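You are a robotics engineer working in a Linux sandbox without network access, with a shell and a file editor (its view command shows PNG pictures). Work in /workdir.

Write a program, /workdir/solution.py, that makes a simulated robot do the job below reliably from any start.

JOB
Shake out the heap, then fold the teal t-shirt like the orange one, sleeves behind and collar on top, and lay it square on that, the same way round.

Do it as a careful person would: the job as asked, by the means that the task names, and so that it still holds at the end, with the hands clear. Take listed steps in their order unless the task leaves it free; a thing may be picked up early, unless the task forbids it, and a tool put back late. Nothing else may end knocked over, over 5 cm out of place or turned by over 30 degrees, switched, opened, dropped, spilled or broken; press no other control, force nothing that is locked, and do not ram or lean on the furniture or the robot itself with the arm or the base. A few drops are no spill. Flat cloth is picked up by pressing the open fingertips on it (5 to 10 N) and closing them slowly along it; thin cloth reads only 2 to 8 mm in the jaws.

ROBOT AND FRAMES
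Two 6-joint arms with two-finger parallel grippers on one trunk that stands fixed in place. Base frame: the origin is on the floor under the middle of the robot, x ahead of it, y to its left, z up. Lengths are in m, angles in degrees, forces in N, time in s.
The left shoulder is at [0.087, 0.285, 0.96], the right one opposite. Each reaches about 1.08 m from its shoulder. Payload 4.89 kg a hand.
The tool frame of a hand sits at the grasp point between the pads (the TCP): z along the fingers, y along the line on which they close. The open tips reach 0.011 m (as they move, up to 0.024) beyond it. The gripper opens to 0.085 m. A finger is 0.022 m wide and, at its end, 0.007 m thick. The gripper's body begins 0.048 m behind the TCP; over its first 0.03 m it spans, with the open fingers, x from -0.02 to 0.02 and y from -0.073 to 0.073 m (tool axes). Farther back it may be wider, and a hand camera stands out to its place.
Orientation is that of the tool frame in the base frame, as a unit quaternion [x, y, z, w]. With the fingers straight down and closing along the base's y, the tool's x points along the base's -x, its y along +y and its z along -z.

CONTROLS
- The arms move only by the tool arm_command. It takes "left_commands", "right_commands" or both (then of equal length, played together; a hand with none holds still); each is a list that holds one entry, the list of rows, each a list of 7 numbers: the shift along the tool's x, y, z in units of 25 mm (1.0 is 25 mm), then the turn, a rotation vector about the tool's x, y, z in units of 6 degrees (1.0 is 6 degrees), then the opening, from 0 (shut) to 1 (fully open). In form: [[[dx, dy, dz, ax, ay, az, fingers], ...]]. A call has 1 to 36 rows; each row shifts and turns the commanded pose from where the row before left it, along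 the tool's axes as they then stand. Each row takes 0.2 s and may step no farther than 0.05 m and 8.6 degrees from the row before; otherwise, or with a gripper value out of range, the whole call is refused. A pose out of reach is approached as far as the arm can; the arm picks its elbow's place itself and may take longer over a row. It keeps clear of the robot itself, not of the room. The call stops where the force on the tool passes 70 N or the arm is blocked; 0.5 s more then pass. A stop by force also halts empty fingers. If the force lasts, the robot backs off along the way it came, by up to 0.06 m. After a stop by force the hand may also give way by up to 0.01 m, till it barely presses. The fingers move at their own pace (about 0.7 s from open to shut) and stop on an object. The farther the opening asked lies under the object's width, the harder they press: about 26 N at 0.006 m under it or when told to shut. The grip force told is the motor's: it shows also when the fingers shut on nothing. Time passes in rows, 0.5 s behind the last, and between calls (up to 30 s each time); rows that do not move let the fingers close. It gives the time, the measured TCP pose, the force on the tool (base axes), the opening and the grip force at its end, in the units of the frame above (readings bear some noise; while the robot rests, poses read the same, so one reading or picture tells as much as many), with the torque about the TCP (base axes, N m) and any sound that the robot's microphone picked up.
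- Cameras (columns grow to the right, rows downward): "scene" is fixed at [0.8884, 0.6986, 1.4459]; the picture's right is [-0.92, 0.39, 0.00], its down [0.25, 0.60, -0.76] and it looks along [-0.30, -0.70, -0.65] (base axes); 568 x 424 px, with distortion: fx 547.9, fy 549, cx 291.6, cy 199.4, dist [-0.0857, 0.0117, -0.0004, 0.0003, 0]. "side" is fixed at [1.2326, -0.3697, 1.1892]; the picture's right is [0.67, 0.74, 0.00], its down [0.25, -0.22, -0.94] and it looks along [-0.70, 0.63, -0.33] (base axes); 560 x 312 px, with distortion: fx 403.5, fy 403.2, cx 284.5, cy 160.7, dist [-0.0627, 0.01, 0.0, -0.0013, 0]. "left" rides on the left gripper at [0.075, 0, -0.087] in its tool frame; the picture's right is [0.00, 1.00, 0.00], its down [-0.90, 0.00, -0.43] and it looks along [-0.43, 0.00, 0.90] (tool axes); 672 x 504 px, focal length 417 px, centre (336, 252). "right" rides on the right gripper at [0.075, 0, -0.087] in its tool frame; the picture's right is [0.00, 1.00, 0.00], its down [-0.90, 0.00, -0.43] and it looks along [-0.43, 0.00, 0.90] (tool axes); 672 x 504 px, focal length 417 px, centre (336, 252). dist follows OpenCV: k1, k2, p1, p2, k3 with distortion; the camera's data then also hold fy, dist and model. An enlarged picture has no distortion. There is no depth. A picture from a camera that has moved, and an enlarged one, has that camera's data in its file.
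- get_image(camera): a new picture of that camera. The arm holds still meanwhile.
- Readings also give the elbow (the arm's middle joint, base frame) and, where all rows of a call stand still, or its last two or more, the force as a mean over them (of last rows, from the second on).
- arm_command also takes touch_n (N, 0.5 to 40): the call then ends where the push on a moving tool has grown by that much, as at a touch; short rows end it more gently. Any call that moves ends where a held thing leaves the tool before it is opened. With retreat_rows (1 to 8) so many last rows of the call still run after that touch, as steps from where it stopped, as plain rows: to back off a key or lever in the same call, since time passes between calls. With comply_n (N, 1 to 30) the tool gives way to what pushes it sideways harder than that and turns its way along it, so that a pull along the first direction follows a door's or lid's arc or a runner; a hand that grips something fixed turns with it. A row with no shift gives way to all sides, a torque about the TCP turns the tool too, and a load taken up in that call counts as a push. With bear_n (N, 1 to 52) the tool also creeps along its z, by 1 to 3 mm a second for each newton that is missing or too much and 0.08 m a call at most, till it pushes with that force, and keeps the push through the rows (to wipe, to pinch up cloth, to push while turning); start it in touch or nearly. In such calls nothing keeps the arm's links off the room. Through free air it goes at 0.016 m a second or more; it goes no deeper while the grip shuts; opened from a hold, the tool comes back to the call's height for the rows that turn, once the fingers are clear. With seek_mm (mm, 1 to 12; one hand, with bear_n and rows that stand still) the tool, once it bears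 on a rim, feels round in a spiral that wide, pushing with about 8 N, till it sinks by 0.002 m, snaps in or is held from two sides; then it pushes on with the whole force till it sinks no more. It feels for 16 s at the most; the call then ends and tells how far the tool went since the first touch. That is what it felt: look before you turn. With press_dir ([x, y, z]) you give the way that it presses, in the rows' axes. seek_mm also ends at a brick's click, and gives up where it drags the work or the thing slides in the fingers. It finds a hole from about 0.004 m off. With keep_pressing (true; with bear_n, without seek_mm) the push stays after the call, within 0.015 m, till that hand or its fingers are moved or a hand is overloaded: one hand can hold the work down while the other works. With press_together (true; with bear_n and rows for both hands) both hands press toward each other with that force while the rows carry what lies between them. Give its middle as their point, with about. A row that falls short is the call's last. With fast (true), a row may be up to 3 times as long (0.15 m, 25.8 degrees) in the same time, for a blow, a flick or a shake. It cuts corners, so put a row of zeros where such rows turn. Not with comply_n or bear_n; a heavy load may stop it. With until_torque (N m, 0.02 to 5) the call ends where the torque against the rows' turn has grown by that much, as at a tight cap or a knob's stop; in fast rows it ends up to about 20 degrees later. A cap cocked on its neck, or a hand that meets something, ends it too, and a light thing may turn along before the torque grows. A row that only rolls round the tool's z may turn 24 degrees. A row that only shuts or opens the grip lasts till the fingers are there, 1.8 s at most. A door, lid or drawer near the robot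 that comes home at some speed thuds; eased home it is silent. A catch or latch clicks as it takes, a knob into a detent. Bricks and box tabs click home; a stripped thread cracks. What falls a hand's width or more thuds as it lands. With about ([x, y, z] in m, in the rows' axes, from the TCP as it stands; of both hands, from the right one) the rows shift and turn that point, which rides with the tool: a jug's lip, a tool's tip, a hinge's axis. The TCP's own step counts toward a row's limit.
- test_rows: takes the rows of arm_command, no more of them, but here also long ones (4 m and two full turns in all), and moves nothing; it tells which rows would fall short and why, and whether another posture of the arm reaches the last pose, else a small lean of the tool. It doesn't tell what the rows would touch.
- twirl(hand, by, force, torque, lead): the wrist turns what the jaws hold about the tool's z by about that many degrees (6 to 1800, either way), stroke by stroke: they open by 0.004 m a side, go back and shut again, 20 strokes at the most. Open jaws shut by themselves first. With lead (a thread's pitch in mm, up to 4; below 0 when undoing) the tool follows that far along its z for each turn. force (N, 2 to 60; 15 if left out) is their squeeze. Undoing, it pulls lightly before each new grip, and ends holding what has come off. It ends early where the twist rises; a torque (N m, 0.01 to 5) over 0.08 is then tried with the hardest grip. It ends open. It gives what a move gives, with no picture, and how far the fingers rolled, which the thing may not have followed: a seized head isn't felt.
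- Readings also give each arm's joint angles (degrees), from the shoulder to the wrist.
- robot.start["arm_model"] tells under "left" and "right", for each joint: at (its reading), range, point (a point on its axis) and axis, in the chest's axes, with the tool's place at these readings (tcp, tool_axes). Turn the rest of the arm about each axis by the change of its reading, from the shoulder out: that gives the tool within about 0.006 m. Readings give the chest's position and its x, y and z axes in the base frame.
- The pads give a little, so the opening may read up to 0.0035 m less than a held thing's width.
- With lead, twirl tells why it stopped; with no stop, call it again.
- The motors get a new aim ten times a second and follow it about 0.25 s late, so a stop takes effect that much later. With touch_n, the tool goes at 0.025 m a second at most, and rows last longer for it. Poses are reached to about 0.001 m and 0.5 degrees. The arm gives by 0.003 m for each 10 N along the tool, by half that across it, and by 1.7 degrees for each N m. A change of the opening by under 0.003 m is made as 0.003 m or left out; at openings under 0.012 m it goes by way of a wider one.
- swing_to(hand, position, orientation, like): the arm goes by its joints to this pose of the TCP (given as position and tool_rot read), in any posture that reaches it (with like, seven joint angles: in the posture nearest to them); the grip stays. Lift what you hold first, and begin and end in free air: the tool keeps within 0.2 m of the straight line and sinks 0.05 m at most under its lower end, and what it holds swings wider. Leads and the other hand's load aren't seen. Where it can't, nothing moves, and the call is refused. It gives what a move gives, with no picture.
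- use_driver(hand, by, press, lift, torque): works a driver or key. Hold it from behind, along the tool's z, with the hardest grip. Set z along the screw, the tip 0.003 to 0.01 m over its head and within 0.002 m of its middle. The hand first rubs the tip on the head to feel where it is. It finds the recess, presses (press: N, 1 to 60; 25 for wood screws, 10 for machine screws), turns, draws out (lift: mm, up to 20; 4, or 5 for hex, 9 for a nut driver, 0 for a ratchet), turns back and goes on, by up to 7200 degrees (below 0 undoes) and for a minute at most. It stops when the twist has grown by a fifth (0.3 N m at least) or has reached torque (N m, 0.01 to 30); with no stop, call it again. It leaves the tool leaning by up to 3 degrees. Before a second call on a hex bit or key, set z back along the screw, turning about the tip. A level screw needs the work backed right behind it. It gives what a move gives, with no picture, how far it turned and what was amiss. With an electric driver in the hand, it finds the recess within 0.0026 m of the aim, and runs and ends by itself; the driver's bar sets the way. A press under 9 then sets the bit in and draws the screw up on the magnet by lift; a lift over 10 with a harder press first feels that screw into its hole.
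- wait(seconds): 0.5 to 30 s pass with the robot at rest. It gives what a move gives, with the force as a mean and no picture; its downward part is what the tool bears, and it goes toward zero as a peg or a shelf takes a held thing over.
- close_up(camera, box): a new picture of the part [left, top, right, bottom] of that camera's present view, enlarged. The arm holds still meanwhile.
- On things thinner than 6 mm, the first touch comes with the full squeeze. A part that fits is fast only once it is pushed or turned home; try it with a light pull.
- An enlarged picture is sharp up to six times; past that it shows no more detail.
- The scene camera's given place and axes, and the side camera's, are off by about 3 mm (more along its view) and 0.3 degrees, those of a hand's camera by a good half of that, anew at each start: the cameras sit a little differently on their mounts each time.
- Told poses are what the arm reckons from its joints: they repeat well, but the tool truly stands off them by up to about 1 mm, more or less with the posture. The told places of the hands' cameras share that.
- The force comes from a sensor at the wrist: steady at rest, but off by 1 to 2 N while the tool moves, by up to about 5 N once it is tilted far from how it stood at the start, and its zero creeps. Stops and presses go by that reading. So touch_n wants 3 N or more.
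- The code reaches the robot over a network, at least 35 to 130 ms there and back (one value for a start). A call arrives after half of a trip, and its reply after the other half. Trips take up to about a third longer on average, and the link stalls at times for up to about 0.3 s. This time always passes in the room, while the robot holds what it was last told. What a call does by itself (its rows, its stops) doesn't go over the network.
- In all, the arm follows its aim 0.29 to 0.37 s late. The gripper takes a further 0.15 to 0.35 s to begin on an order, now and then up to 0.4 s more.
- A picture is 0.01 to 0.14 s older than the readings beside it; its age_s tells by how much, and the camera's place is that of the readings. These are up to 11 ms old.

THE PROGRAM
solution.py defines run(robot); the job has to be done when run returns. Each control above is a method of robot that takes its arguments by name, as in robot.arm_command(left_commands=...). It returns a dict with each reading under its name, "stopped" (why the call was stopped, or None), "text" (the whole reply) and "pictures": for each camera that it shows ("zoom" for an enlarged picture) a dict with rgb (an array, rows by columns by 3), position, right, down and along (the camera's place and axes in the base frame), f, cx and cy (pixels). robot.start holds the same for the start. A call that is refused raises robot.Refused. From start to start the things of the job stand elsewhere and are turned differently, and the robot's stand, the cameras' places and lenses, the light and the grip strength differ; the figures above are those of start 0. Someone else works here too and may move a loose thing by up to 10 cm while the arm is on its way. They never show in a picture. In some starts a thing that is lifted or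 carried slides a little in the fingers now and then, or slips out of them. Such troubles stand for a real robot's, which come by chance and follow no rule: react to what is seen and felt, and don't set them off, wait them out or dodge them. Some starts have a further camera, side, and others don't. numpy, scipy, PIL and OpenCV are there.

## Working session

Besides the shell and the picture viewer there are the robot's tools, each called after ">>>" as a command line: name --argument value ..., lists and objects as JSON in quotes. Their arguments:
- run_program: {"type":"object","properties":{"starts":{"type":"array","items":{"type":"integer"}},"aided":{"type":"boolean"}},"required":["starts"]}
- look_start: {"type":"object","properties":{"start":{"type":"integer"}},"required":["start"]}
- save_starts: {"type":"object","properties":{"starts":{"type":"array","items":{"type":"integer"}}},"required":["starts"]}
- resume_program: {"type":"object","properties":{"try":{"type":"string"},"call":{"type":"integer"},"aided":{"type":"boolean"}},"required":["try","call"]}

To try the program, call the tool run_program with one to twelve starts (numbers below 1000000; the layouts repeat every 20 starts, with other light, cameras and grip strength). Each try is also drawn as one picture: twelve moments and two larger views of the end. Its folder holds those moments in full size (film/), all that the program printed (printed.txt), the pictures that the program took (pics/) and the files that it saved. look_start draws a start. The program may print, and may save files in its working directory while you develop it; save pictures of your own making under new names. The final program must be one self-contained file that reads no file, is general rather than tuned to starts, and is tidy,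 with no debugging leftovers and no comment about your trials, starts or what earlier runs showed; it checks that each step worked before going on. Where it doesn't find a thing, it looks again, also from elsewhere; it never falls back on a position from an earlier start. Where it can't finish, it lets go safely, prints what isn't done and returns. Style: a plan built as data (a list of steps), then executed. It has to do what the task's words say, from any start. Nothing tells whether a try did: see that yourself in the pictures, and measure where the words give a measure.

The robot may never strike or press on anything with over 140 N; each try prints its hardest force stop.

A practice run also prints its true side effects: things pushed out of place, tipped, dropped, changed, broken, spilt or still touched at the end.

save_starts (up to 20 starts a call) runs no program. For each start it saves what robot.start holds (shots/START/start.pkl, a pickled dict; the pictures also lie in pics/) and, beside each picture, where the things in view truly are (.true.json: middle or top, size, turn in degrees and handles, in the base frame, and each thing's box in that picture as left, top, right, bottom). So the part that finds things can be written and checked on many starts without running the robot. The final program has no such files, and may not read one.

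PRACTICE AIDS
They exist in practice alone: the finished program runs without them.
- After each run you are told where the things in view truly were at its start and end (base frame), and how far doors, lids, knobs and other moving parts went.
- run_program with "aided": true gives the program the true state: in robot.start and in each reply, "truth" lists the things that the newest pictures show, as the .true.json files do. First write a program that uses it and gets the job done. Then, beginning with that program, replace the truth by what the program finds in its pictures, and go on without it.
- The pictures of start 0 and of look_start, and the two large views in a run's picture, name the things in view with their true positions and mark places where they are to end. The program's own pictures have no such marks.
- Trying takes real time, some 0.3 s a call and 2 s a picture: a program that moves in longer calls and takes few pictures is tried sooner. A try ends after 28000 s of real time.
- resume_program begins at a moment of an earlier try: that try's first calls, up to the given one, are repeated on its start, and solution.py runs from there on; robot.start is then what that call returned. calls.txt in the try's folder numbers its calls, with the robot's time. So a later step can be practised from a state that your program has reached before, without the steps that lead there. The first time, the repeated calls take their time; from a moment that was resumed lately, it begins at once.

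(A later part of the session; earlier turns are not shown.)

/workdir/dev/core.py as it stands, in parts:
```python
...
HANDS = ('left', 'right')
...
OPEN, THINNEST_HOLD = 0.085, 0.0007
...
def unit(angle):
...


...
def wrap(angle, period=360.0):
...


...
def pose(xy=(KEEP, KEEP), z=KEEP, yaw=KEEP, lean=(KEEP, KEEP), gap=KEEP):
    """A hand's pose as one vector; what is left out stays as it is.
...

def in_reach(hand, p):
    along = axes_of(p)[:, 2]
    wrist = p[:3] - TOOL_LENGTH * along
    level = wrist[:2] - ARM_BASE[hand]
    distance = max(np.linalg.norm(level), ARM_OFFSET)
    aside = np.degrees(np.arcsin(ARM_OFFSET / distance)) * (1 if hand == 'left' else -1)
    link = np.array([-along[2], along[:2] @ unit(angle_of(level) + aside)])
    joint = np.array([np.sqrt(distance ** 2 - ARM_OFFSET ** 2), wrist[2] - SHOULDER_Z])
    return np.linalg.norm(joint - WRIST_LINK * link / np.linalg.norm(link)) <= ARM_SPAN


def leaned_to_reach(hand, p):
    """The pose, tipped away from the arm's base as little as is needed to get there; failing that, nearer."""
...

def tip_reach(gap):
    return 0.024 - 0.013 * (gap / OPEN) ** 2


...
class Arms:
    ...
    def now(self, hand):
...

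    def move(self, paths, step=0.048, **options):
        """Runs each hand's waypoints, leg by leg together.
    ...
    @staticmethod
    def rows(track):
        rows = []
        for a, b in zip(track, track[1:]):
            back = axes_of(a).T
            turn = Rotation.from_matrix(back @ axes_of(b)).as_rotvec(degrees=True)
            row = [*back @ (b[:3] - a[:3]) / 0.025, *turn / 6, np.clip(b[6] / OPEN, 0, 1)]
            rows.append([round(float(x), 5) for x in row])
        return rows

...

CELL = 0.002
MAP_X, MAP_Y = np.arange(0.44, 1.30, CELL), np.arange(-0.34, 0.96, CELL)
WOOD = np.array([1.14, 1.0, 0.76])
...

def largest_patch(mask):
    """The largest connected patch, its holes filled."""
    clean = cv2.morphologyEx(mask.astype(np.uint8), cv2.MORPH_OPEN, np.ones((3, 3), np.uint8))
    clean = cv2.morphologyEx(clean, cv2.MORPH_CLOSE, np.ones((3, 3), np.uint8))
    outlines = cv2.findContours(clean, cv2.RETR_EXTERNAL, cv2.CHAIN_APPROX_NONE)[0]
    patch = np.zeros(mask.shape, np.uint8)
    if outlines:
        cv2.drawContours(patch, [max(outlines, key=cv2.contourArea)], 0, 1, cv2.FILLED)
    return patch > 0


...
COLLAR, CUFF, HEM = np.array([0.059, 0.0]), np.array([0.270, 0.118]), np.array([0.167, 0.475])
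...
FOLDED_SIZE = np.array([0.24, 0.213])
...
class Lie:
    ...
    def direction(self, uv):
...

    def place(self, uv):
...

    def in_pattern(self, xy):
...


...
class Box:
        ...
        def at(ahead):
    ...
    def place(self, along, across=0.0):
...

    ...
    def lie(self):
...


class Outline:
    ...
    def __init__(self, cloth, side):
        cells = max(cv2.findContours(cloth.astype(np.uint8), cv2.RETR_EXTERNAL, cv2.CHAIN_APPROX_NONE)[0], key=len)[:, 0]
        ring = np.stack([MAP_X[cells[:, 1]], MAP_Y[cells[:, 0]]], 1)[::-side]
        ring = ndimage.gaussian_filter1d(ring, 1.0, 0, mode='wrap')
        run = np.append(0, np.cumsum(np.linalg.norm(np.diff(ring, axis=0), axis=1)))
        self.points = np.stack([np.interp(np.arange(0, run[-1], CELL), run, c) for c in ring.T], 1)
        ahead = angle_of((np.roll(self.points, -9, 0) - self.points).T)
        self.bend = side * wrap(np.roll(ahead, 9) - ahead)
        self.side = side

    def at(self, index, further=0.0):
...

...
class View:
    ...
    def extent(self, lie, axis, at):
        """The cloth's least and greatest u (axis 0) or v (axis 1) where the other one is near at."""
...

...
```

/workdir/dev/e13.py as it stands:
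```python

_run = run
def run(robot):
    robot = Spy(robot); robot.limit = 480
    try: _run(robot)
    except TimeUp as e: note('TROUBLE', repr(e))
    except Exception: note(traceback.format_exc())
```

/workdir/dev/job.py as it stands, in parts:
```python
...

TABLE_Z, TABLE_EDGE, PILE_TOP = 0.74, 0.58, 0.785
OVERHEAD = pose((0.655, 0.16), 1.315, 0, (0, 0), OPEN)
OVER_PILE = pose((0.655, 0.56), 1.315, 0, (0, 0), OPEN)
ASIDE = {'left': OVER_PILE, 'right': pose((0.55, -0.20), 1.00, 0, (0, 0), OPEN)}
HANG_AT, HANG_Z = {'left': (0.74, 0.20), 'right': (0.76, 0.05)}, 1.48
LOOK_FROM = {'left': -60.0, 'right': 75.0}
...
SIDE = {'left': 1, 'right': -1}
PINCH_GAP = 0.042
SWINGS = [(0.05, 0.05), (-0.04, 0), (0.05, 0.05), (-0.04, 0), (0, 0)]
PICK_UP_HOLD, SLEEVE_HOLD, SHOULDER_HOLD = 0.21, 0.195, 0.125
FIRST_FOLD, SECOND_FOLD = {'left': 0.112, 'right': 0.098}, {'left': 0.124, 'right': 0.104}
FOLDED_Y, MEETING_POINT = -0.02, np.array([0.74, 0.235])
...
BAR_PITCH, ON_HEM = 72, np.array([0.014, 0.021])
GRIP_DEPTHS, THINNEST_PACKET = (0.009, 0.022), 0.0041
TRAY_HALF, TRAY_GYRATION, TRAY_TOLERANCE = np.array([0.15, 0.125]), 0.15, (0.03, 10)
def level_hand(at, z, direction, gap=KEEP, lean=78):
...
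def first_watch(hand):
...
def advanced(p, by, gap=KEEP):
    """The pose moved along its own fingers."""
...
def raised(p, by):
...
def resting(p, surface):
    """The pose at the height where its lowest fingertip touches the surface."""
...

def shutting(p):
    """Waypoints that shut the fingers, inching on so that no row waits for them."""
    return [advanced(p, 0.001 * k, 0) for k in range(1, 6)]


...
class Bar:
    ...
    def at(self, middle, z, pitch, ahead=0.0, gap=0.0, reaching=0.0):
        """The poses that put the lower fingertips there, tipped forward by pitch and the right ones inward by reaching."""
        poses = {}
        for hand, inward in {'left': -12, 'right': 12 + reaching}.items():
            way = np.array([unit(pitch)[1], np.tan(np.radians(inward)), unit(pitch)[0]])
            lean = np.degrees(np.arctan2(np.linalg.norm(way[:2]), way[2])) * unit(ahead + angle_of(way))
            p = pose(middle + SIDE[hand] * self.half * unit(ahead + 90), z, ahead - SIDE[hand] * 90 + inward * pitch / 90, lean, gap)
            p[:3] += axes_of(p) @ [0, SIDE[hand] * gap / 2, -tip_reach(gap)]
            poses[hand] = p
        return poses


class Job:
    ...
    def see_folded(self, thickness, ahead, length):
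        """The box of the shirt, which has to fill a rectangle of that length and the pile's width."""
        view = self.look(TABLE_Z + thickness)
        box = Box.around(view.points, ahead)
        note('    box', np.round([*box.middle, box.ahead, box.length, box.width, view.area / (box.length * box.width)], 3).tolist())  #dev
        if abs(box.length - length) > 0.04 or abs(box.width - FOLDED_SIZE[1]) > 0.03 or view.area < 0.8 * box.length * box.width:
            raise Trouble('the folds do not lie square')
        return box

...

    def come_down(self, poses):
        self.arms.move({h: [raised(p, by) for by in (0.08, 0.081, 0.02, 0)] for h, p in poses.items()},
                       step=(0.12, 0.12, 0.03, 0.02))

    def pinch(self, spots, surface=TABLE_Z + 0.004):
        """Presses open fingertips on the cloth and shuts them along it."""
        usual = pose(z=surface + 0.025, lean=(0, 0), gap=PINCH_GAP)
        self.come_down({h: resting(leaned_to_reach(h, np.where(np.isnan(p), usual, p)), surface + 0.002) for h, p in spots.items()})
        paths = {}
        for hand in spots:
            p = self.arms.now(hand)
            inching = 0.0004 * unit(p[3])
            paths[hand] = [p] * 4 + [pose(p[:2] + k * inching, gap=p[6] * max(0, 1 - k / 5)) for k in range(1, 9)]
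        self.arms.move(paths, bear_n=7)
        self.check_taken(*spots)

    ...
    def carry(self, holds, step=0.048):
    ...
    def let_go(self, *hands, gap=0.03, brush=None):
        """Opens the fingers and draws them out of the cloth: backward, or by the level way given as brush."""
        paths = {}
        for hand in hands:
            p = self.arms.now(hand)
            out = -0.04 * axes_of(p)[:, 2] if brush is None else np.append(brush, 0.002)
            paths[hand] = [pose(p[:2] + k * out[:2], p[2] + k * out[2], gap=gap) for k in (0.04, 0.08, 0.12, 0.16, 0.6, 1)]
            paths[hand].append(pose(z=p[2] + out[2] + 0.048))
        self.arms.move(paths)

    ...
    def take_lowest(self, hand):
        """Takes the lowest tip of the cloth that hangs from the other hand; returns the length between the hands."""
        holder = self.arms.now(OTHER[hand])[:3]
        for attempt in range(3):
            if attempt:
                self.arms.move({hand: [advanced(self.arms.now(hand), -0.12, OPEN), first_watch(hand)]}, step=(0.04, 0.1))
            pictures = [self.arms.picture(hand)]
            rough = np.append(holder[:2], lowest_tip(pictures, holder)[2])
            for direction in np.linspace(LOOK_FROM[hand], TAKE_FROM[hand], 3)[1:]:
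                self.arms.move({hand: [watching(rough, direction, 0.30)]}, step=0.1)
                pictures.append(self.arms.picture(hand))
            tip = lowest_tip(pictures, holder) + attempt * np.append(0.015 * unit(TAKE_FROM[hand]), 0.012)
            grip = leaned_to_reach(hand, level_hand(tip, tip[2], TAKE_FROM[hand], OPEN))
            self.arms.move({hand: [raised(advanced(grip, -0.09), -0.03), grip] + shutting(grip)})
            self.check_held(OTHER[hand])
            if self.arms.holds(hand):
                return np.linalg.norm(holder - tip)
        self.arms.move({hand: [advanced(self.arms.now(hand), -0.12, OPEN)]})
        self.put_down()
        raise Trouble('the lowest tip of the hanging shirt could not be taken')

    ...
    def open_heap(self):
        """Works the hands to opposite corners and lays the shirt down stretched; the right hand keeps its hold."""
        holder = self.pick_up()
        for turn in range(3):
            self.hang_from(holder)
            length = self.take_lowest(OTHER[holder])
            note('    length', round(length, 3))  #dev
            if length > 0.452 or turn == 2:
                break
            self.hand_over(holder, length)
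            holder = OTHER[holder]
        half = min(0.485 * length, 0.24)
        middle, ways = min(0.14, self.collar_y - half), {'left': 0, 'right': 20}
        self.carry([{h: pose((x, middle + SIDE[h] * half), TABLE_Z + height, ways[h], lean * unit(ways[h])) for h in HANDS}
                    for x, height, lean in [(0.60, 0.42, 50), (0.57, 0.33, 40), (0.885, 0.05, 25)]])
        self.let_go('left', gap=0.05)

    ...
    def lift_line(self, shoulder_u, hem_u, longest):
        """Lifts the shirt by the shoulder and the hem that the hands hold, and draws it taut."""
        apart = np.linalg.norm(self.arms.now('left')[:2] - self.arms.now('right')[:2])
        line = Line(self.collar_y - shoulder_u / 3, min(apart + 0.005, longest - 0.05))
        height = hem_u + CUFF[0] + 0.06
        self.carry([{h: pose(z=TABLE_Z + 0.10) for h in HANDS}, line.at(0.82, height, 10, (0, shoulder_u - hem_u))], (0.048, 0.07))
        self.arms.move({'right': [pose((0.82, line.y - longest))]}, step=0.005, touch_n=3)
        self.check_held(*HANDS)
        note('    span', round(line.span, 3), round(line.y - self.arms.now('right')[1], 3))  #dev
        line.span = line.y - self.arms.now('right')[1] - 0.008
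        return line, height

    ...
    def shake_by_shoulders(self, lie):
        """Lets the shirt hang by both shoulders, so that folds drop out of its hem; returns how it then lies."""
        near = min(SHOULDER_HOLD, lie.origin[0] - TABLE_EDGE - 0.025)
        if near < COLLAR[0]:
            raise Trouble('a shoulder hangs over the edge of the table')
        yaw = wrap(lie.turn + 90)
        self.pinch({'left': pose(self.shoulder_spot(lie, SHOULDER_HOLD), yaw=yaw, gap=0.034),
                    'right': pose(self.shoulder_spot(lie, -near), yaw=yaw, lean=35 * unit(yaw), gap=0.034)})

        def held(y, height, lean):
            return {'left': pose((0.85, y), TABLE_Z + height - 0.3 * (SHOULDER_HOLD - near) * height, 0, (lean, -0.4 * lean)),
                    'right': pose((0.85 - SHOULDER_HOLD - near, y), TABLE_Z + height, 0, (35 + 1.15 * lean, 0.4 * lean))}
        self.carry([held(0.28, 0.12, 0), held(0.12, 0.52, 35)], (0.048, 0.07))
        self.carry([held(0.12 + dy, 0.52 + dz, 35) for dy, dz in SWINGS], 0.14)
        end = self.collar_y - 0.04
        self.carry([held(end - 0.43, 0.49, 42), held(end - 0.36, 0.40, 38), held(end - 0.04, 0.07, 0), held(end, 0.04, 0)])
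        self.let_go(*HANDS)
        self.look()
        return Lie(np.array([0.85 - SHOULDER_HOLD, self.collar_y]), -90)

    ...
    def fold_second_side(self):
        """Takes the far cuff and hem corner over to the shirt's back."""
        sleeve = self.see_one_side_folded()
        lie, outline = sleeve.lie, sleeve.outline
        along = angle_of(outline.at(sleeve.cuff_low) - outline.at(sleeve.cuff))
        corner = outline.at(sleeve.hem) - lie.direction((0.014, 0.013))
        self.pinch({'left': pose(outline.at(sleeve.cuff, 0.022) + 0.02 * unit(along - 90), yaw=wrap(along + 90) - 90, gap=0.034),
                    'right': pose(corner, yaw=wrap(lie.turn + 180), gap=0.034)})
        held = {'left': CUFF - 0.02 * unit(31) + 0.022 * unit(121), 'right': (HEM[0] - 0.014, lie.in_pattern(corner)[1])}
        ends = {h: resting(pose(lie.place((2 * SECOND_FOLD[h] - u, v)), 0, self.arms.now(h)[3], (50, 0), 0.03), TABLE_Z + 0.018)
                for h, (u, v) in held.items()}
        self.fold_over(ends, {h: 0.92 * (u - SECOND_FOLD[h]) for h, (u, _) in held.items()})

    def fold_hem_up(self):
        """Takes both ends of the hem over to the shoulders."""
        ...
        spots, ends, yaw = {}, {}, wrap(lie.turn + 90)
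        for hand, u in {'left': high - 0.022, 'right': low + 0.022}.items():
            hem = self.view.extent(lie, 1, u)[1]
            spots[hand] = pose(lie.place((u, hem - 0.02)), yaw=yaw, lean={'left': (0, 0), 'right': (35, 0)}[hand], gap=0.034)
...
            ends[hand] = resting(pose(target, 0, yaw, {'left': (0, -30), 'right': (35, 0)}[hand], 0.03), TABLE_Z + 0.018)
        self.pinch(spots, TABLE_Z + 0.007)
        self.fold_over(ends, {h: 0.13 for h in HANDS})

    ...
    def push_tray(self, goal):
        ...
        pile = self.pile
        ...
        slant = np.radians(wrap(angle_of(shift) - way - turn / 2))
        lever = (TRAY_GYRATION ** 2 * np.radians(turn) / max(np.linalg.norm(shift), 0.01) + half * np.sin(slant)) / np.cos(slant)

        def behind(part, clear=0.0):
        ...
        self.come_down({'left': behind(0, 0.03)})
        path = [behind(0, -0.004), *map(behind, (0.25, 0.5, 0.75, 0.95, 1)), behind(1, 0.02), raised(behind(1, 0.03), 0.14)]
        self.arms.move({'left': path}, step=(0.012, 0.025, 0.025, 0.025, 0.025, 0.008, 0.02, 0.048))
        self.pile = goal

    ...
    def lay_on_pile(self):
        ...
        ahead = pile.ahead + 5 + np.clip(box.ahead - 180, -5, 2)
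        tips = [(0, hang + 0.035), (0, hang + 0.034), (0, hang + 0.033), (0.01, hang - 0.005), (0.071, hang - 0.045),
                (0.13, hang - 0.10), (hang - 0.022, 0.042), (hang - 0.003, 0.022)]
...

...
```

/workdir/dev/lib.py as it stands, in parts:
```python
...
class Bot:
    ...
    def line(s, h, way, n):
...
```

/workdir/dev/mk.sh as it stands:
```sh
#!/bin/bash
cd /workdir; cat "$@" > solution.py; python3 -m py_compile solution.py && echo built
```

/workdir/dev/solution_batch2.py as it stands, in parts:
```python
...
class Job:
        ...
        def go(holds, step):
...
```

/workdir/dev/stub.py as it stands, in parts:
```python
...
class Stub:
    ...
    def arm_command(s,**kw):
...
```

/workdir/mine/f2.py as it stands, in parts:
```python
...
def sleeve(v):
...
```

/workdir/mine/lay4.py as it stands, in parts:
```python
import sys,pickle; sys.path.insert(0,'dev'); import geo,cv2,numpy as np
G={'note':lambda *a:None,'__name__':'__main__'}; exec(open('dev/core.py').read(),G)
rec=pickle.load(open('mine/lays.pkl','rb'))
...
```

```bash
cd /workdir; dev/mk.sh dev/core.py dev/job.py dev/hooks.py dev/e13.py; python3 mine/t12.py 2 -b > /tmp/before.txt 2>&1
python3 - <<'E'
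def edit(p,pairs):
    s=open(p).read()
    for a,b in pairs:
        assert s.count(a)==1,(s.count(a),a)
        s=s.replace(a,b)
    open(p,'w').write(s)
edit('dev/core.py',[
("""        cells = max(cv2.findContours(cloth.astype(np.uint8), cv2.RETR_EXTERNAL, cv2.CHAIN_APPROX_NONE)[0], key=len)[:, 0]
""","""        cells = max(contours(cloth), key=len)[:, 0]
"""),
("""def largest_patch(mask):""","""def contours(mask):
    return cv2.findContours(mask.astype(np.uint8), cv2.RETR_EXTERNAL, cv2.CHAIN_APPROX_NONE)[0]


def largest_patch(mask):"""),
("""    clean = cv2.morphologyEx(clean, cv2.MORPH_CLOSE, np.ones((3, 3), np.uint8))
    outlines = cv2.findContours(clean, cv2.RETR_EXTERNAL, cv2.CHAIN_APPROX_NONE)[0]
""","""    outlines = contours(cv2.morphologyEx(clean, cv2.MORPH_CLOSE, np.ones((3, 3), np.uint8)))
"""),
("""def in_reach(hand, p):
""","""def in_reach(hand, p):
    \"\"\"Whether the upper arm and forearm can span the way from the shoulder to this pose's wrist.\"\"\"
"""),
("""def tip_reach(gap):
""","""def tip_reach(gap):
    \"\"\"How far the fingertips stand beyond the TCP.\"\"\"
"""),
("""    def rows(track):
""","""    def rows(track):
        \"\"\"The steps from pose to pose, in the tool's axes and the units of arm_command.\"\"\"
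"""),
("""CELL = 0.002
""","""# Pictures are mapped onto a grid of cells that covers the table.
CELL = 0.002
"""),
])
edit('dev/job.py',[
("""TABLE_Z, TABLE_EDGE, PILE_TOP = 0.74, 0.58, 0.785
OVERHEAD""","""TABLE_Z, TABLE_EDGE, PILE_TOP = 0.74, 0.58, 0.785
# Where the left hand's camera looks down from, and where idle hands wait.
OVERHEAD"""),
("""HANG_AT, HANG_Z =""","""# Where a hand lets the shirt hang; the directions in which the other one looks at it and reaches for it.
HANG_AT, HANG_Z ="""),
("""PICK_UP_HOLD, SLEEVE_HOLD, SHOULDER_HOLD = 0.21""","""# Places on the shirt's pattern: the u of each hold and fold, and the v where the hem is let go.
PICK_UP_HOLD, SLEEVE_HOLD, SHOULDER_HOLD = 0.21"""),
("""FOLDED_Y, MEETING_POINT = -0.02, np.array([0.74, 0.235])
HEM_LANDS_AT, OVERHANG = {'left': 0.068, 'right': 0.060}, 0.076
""","""HEM_LANDS_AT = {'left': 0.068, 'right': 0.060}
# The folded shirt is taken at the table's edge, and the pile is brought to where both hands reach it.
FOLDED_Y, OVERHANG, MEETING_POINT = -0.02, 0.076, np.array([0.74, 0.235])
"""),
("""        \"\"\"The poses that put the lower fingertips there, tipped forward by pitch and the right ones inward by reaching.\"\"\"
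""","""        \"\"\"The poses that put the lower fingertips there, tipped forward by pitch; reaching tips the right one in.\"\"\"
"""),
("""            p = pose(middle + SIDE[hand] * self.half * unit(ahead + 90), z, ahead - SIDE[hand] * 90 + inward * pitch / 90, lean, gap)
""","""            yaw = ahead - SIDE[hand] * 90 + inward * pitch / 90
            p = pose(middle + SIDE[hand] * self.half * unit(ahead + 90), z, yaw, lean, gap)
"""),
("""        if abs(box.length - length) > 0.04 or abs(box.width - FOLDED_SIZE[1]) > 0.03 or view.area < 0.8 * box.length * box.width:
""","""        filled = view.area / (box.length * box.width)
        if abs(box.length - length) > 0.04 or abs(box.width - FOLDED_SIZE[1]) > 0.03 or filled < 0.8:
"""),
("""        self.come_down({h: resting(leaned_to_reach(h, np.where(np.isnan(p), usual, p)), surface + 0.002) for h, p in spots.items()})
""","""        poses = {h: leaned_to_reach(h, np.where(np.isnan(p), usual, p)) for h, p in spots.items()}
        self.come_down({h: resting(p, surface + 0.002) for h, p in poses.items()})
"""),
("""            paths[hand] = [pose(p[:2] + k * out[:2], p[2] + k * out[2], gap=gap) for k in (0.04, 0.08, 0.12, 0.16, 0.6, 1)]
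            paths[hand].append(pose(z=p[2] + out[2] + 0.048))
""","""            way = [p[:3] + part * out for part in (0.04, 0.08, 0.12, 0.16, 0.6, 1)]
            paths[hand] = [pose(at, at[2], gap=gap) for at in way] + [pose(z=way[-1][2] + 0.048)]
"""),
("""                self.arms.move({hand: [advanced(self.arms.now(hand), -0.12, OPEN), first_watch(hand)]}, step=(0.04, 0.1))
""","""                back = advanced(self.arms.now(hand), -0.12, OPEN)
                self.arms.move({hand: [back, first_watch(hand)]}, step=(0.04, 0.1))
"""),
("""        self.carry([{h: pose((x, middle + SIDE[h] * half), TABLE_Z + height, ways[h], lean * unit(ways[h])) for h in HANDS}
""","""        self.carry([{h: level_hand((x, middle + SIDE[h] * half), TABLE_Z + height, ways[h], lean=lean) for h in HANDS}
"""),
("""        self.carry([{h: pose(z=TABLE_Z + 0.10) for h in HANDS}, line.at(0.82, height, 10, (0, shoulder_u - hem_u))], (0.048, 0.07))
""","""        lifted = line.at(0.82, height, 10, (0, shoulder_u - hem_u))
        self.carry([{h: pose(z=TABLE_Z + 0.10) for h in HANDS}, lifted], (0.048, 0.07))
"""),
("""            return {'left': pose((0.85, y), TABLE_Z + height - 0.3 * (SHOULDER_HOLD - near) * height, 0, (lean, -0.4 * lean)),
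                    'right': pose((0.85 - SHOULDER_HOLD - near, y), TABLE_Z + height, 0, (35 + 1.15 * lean, 0.4 * lean))}
""","""            z, drop = TABLE_Z + height, 0.3 * (SHOULDER_HOLD - near) * height
            return {'left': pose((0.85, y), z - drop, 0, (lean, -0.4 * lean)),
                    'right': pose((0.85 - SHOULDER_HOLD - near, y), z, 0, (35 + 1.15 * lean, 0.4 * lean))}
"""),
("""        self.carry([held(end - 0.43, 0.49, 42), held(end - 0.36, 0.40, 38), held(end - 0.04, 0.07, 0), held(end, 0.04, 0)])
""","""        self.carry([held(end - short, height, lean)
                    for short, height, lean in [(0.43, 0.49, 42), (0.36, 0.40, 38), (0.04, 0.07, 0), (0, 0.04, 0)]])
"""),
("""        corner = outline.at(sleeve.hem) - lie.direction((0.014, 0.013))
        self.pinch({'left': pose(outline.at(sleeve.cuff, 0.022) + 0.02 * unit(along - 90), yaw=wrap(along + 90) - 90, gap=0.034),
                    'right': pose(corner, yaw=wrap(lie.turn + 180), gap=0.034)})
        held = {'left': CUFF - 0.02 * unit(31) + 0.022 * unit(121), 'right': (HEM[0] - 0.014, lie.in_pattern(corner)[1])}
        ends = {h: resting(pose(lie.place((2 * SECOND_FOLD[h] - u, v)), 0, self.arms.now(h)[3], (50, 0), 0.03), TABLE_Z + 0.018)
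                for h, (u, v) in held.items()}
""","""        cuff = outline.at(sleeve.cuff, 0.022) + 0.02 * unit(along - 90)
        corner = outline.at(sleeve.hem) - lie.direction((0.014, 0.013))
        self.pinch({'left': pose(cuff, yaw=wrap(along + 90) - 90, gap=NARROW_GAP),
                    'right': pose(corner, yaw=wrap(lie.turn + 180), gap=NARROW_GAP)})
        held = {'left': CUFF - 0.02 * unit(31) + 0.022 * unit(121),
                'right': (HEM[0] - 0.014, lie.in_pattern(corner)[1])}
        ends = {h: landing(lie.place((2 * SECOND_FOLD[h] - u, v)), self.arms.now(h)[3], (50, 0))
                for h, (u, v) in held.items()}
"""),
("""        for hand, u in {'left': high - 0.022, 'right': low + 0.022}.items():
            hem = self.view.extent(lie, 1, u)[1]
            spots[hand] = pose(lie.place((u, hem - 0.02)), yaw=yaw, lean={'left': (0, 0), 'right': (35, 0)}[hand], gap=0.034)
            target = lie.place((u + shoulders.mean() - (low + high) / 2, HEM_LANDS_AT[hand]))
            ends[hand] = resting(pose(target, 0, yaw, {'left': (0, -30), 'right': (35, 0)}[hand], 0.03), TABLE_Z + 0.018)
""","""        for hand, u, lean, last_lean in [('left', high - 0.022, (0, 0), (0, -30)),
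                                         ('right', low + 0.022, (35, 0), (35, 0))]:
            hem = self.view.extent(lie, 1, u)[1]
            spots[hand] = pose(lie.place((u, hem - 0.02)), yaw=yaw, lean=lean, gap=NARROW_GAP)
            target = lie.place((u + shoulders.mean() - (low + high) / 2, HEM_LANDS_AT[hand]))
            ends[hand] = landing(target, yaw, last_lean)
"""),
("""def shutting(p):""","""def landing(at, yaw, lean):
    \"\"\"The pose in which a hand lets go of a flap, just above the layers under it.\"\"\"
    return resting(pose(at, 0, yaw, lean, 0.03), TABLE_Z + 0.018)


def shutting(p):"""),
("PINCH_GAP = 0.042","PINCH_GAP, NARROW_GAP = 0.042, 0.034"),
("yaw=yaw, gap=0.034),","yaw=yaw, gap=NARROW_GAP),"),
("lean=35 * unit(yaw), gap=0.034)","lean=35 * unit(yaw), gap=NARROW_GAP)"),
("""        lever = (TRAY_GYRATION ** 2 * np.radians(turn) / max(np.linalg.norm(shift), 0.01) + half * np.sin(slant)) / np.cos(slant)
""","""        curvature = np.radians(turn) / max(np.linalg.norm(shift), 0.01)
        lever = (TRAY_GYRATION ** 2 * curvature + half * np.sin(slant)) / np.cos(slant)
"""),
("""        path = [behind(0, -0.004), *map(behind, (0.25, 0.5, 0.75, 0.95, 1)), behind(1, 0.02), raised(behind(1, 0.03), 0.14)]
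""","""        path = [behind(0, -0.004), *map(behind, (0.25, 0.5, 0.75, 0.95, 1)),
                behind(1, 0.02), raised(behind(1, 0.03), 0.14)]
"""),
("""    def come_down(self, poses):
""","""    def come_down(self, poses):
        \"\"\"Goes quickly to above the poses and slowly down into them.\"\"\"
"""),
("""        tips = [(0, hang""","""        # The fold touches down at the pile's near edge; the hands then move ahead as they sink.
        tips = [(0, hang"""),
])
E
dev/mk.sh dev/core.py dev/job.py dev/hooks.py dev/e13.py; python3 mine/t12.py 2 -b > /tmp/after.txt 2>&1
diff <(sed -E 's#/[0-9]+ # #' /tmp/before.txt) <(sed -E 's#/[0-9]+ # #' /tmp/after.txt) && echo same; tail -32 /tmp/after.txt | cut -c1-150; cat dev/core.py dev/job.py | grep -v '#dev$' | awk 'length>120 {print NR": "$0}'
```

```text
built
built
same
342 lay_on_pile.take_overhang PIC right 
343 602.2/24 take_overhang.both | L 579,65,782 o50.0 F0,0,0 | R 579,-103,782 o50.0 F0,0,0 
344 604.4/24 lay_on_pile.take_overhang | L 581,66,781 o3.0 F0,0,0 | R 581,-104,781 o3.0 F0,0,0 
345 lay_on_pile.take_overhang PIC left 
346 lay_on_pile.take_overhang PIC right 
347 605.4/24 take_overhang.both | L 592,65,782 o50.0 F0,0,0 | R 592,-103,782 o50.0 F0,0,0 
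348 609.6/24 take_overhang.both | L 552,63,890 o85.0 F0,0,0 | R 552,-101,890 o85.0 F0,0,0 
Could not lay the shirt on the pile: the fingers did not get all layers of the folded shirt
TROUBLE Missed('the fingers did not get all layers of the folded shirt')
349 611.4/24 see_pile.look | L 655,160,1315 o85.0 F0,0,0 | R 550,-200,1000 o85.0 F0,0,0 
350 see_pile.look PIC left 
    pile [0.744, 0.236, 0.069, 0.05] 948
351 see_folded.look PIC left 
    box [0.643, -0.019, 180.0, 0.232, 0.212, 0.995]
352 614.2/24 take_overhang.come_down | L 552,63,749 o85.0 F0,0,0 | R 552,-101,749 o85.0 F0,0,0 
353 617.0/24 take_overhang.both | L 562,65,782 o50.0 F0,0,0 | R 562,-103,782 o50.0 F0,0,0 
354 619.2/24 lay_on_pile.take_overhang | L 568,66,781 o3.0 F0,0,0 | R 568,-104,781 o3.0 F0,0,0 
355 lay_on_pile.take_overhang PIC left 
356 lay_on_pile.take_overhang PIC right 
357 620.2/24 take_overhang.both | L 579,65,782 o50.0 F0,0,0 | R 579,-103,782 o50.0 F0,0,0 
358 622.4/24 lay_on_pile.take_overhang | L 581,66,781 o3.0 F0,0,0 | R 581,-104,781 o3.0 F0,0,0 
359 lay_on_pile.take_overhang PIC left 
360 lay_on_pile.take_overhang PIC right 
361 623.4/24 take_overhang.both | L 592,65,782 o50.0 F0,0,0 | R 592,-103,782 o50.0 F0,0,0 
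362 627.6/25 take_overhang.both | L 552,63,890 o85.0 F0,0,0 | R 552,-101,890 o85.0 F0,0,0 
Could not lay the shirt on the pile: the fingers did not get all layers of the folded shirt
TROUBLE Missed('the fingers did not get all layers of the folded shirt')
363 630.2/25 return_pile.push_tray | L 738,70,914 o85.0 F0,0,0 | R 550,-200,1000 o85.0 F0,0,0 
364 632.0/25 push_tray.come_down | L 738,70,754 o85.0 F0,0,0 | R 550,-200,1000 o85.0 F0,0,0 
365 638.2/25 return_pile.push_tray | L 788,469,894 o85.0 F0,0,0 | R 550,-200,1000 o85.0 F0,0,0 
366 639.8/25 run.clear_hands | L 655,560,1315 o85.0 F0,0,0 | R 550,-200,1000 o85.0 F0,0,0 
Not done: lay the shirt on the pile; see that it lies neat and square
```

```bash
cd /workdir; grep -n "0.003\|\.003" dev/stub.py; sed -i 's/\.003\b/.0055/' dev/stub.py; python3 mine/t12.py 2 2>&1 | tail -32 | cut -c1-150
```

```text
24:                s.q[h]=q; s.r[h+'_position']=p.tolist(); s.r[h+'_tool_rot']=Rot.from_matrix(R).as_quat().tolist(); s.r[h+'_opening']=max(row[6]*.085,.003)
76 142.8/7 push_tray.come_down | L 758,802,754 o85.0 F0,0,0 | R 550,-200,1000 o85.0 F0,0,0 
77 149.0/7 fetch_pile.push_tray | L 771,401,894 o85.0 F0,0,0 | R 550,-200,1000 o85.0 F0,0,0 
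78 150.6/7 see_pile.look | L 655,160,1315 o85.0 F0,0,0 | R 550,-200,1000 o85.0 F0,0,0 
79 see_pile.look PIC left 
    pile [0.741, 0.236, -0.074, 0.05] 934
80 see_pile.look PIC left 
    pile [0.742, 0.236, -0.174, 0.05] 947
81 see_folded.look PIC left 
    box [0.643, -0.019, 180.0, 0.232, 0.212, 0.995]
82 153.4/8 take_overhang.come_down | L 552,63,749 o85.0 F0,0,0 | R 552,-101,749 o85.0 F0,0,0 
83 156.2/8 take_overhang.both | L 562,65,782 o50.0 F0,0,0 | R 562,-103,782 o50.0 F0,0,0 
84 158.4/8 lay_on_pile.take_overhang | L 568,66,781 o5.5 F0,0,0 | R 568,-104,781 o5.5 F0,0,0 
85 lay_on_pile.take_overhang PIC left 
86 lay_on_pile.take_overhang PIC right 
    hang 0.17 0.08
87 161.2/8 carry.both | L 657,69,1018 o5.5 F0,0,0 | R 657,-107,1018 o5.5 F0,0,0 
88 run.lay_on_pile PIC scene 
89 164.0/8 carry.both | L 626,324,1011 o5.5 F0,0,0 | R 641,149,1011 o5.5 F0,0,0 
90 167.4/9 carry.both | L 793,324,830 o5.5 F0,0,0 | R 808,147,830 o5.5 F0,0,0 
91 run.lay_on_pile PIC scene 
92 169.4/9 lay_on_pile.let_go | L 864,323,880 o40.0 F0,0,0 | R 879,147,880 o40.0 F0,0,0 
93 171.2/9 check_result.look | L 655,160,1315 o85.0 F0,0,0 | R 550,-200,1000 o85.0 F0,0,0 
94 check_result.look PIC left 
    result [0.001, 0.0, 0.0, 0.24, 0.222, 0.984, 930.0, 0.121] [[0.118, 0.11], [0.12, 0.11]]
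95 172.8/9 return_pile.push_tray | L 735,70,914 o85.0 F0,0,0 | R 550,-200,1000 o85.0 F0,0,0 
96 174.6/9 push_tray.come_down | L 735,70,754 o85.0 F0,0,0 | R 550,-200,1000 o85.0 F0,0,0 
97 180.8/9 return_pile.push_tray | L 788,469,894 o85.0 F0,0,0 | R 550,-200,1000 o85.0 F0,0,0 
98 182.4/9 see_pile.look | L 655,560,1315 o85.0 F0,0,0 | R 550,-200,1000 o85.0 F0,0,0 
99 see_pile.look PIC left 
    pile [0.761, 0.634, 11.61, 0.053] 948
100 183.2/10 run.clear_hands | L 655,560,1315 o85.0 F0,0,0 | R 550,-200,1000 o85.0 F0,0,0 
Done: the teal shirt lies folded on the orange one.
```

```bash
cd /workdir; sed -i 's/robot.limit = 480/robot.limit = 800/' dev/e13.py; dev/mk.sh dev/core.py dev/job.py dev/hooks.py dev/e13.py
```

```text
built
```

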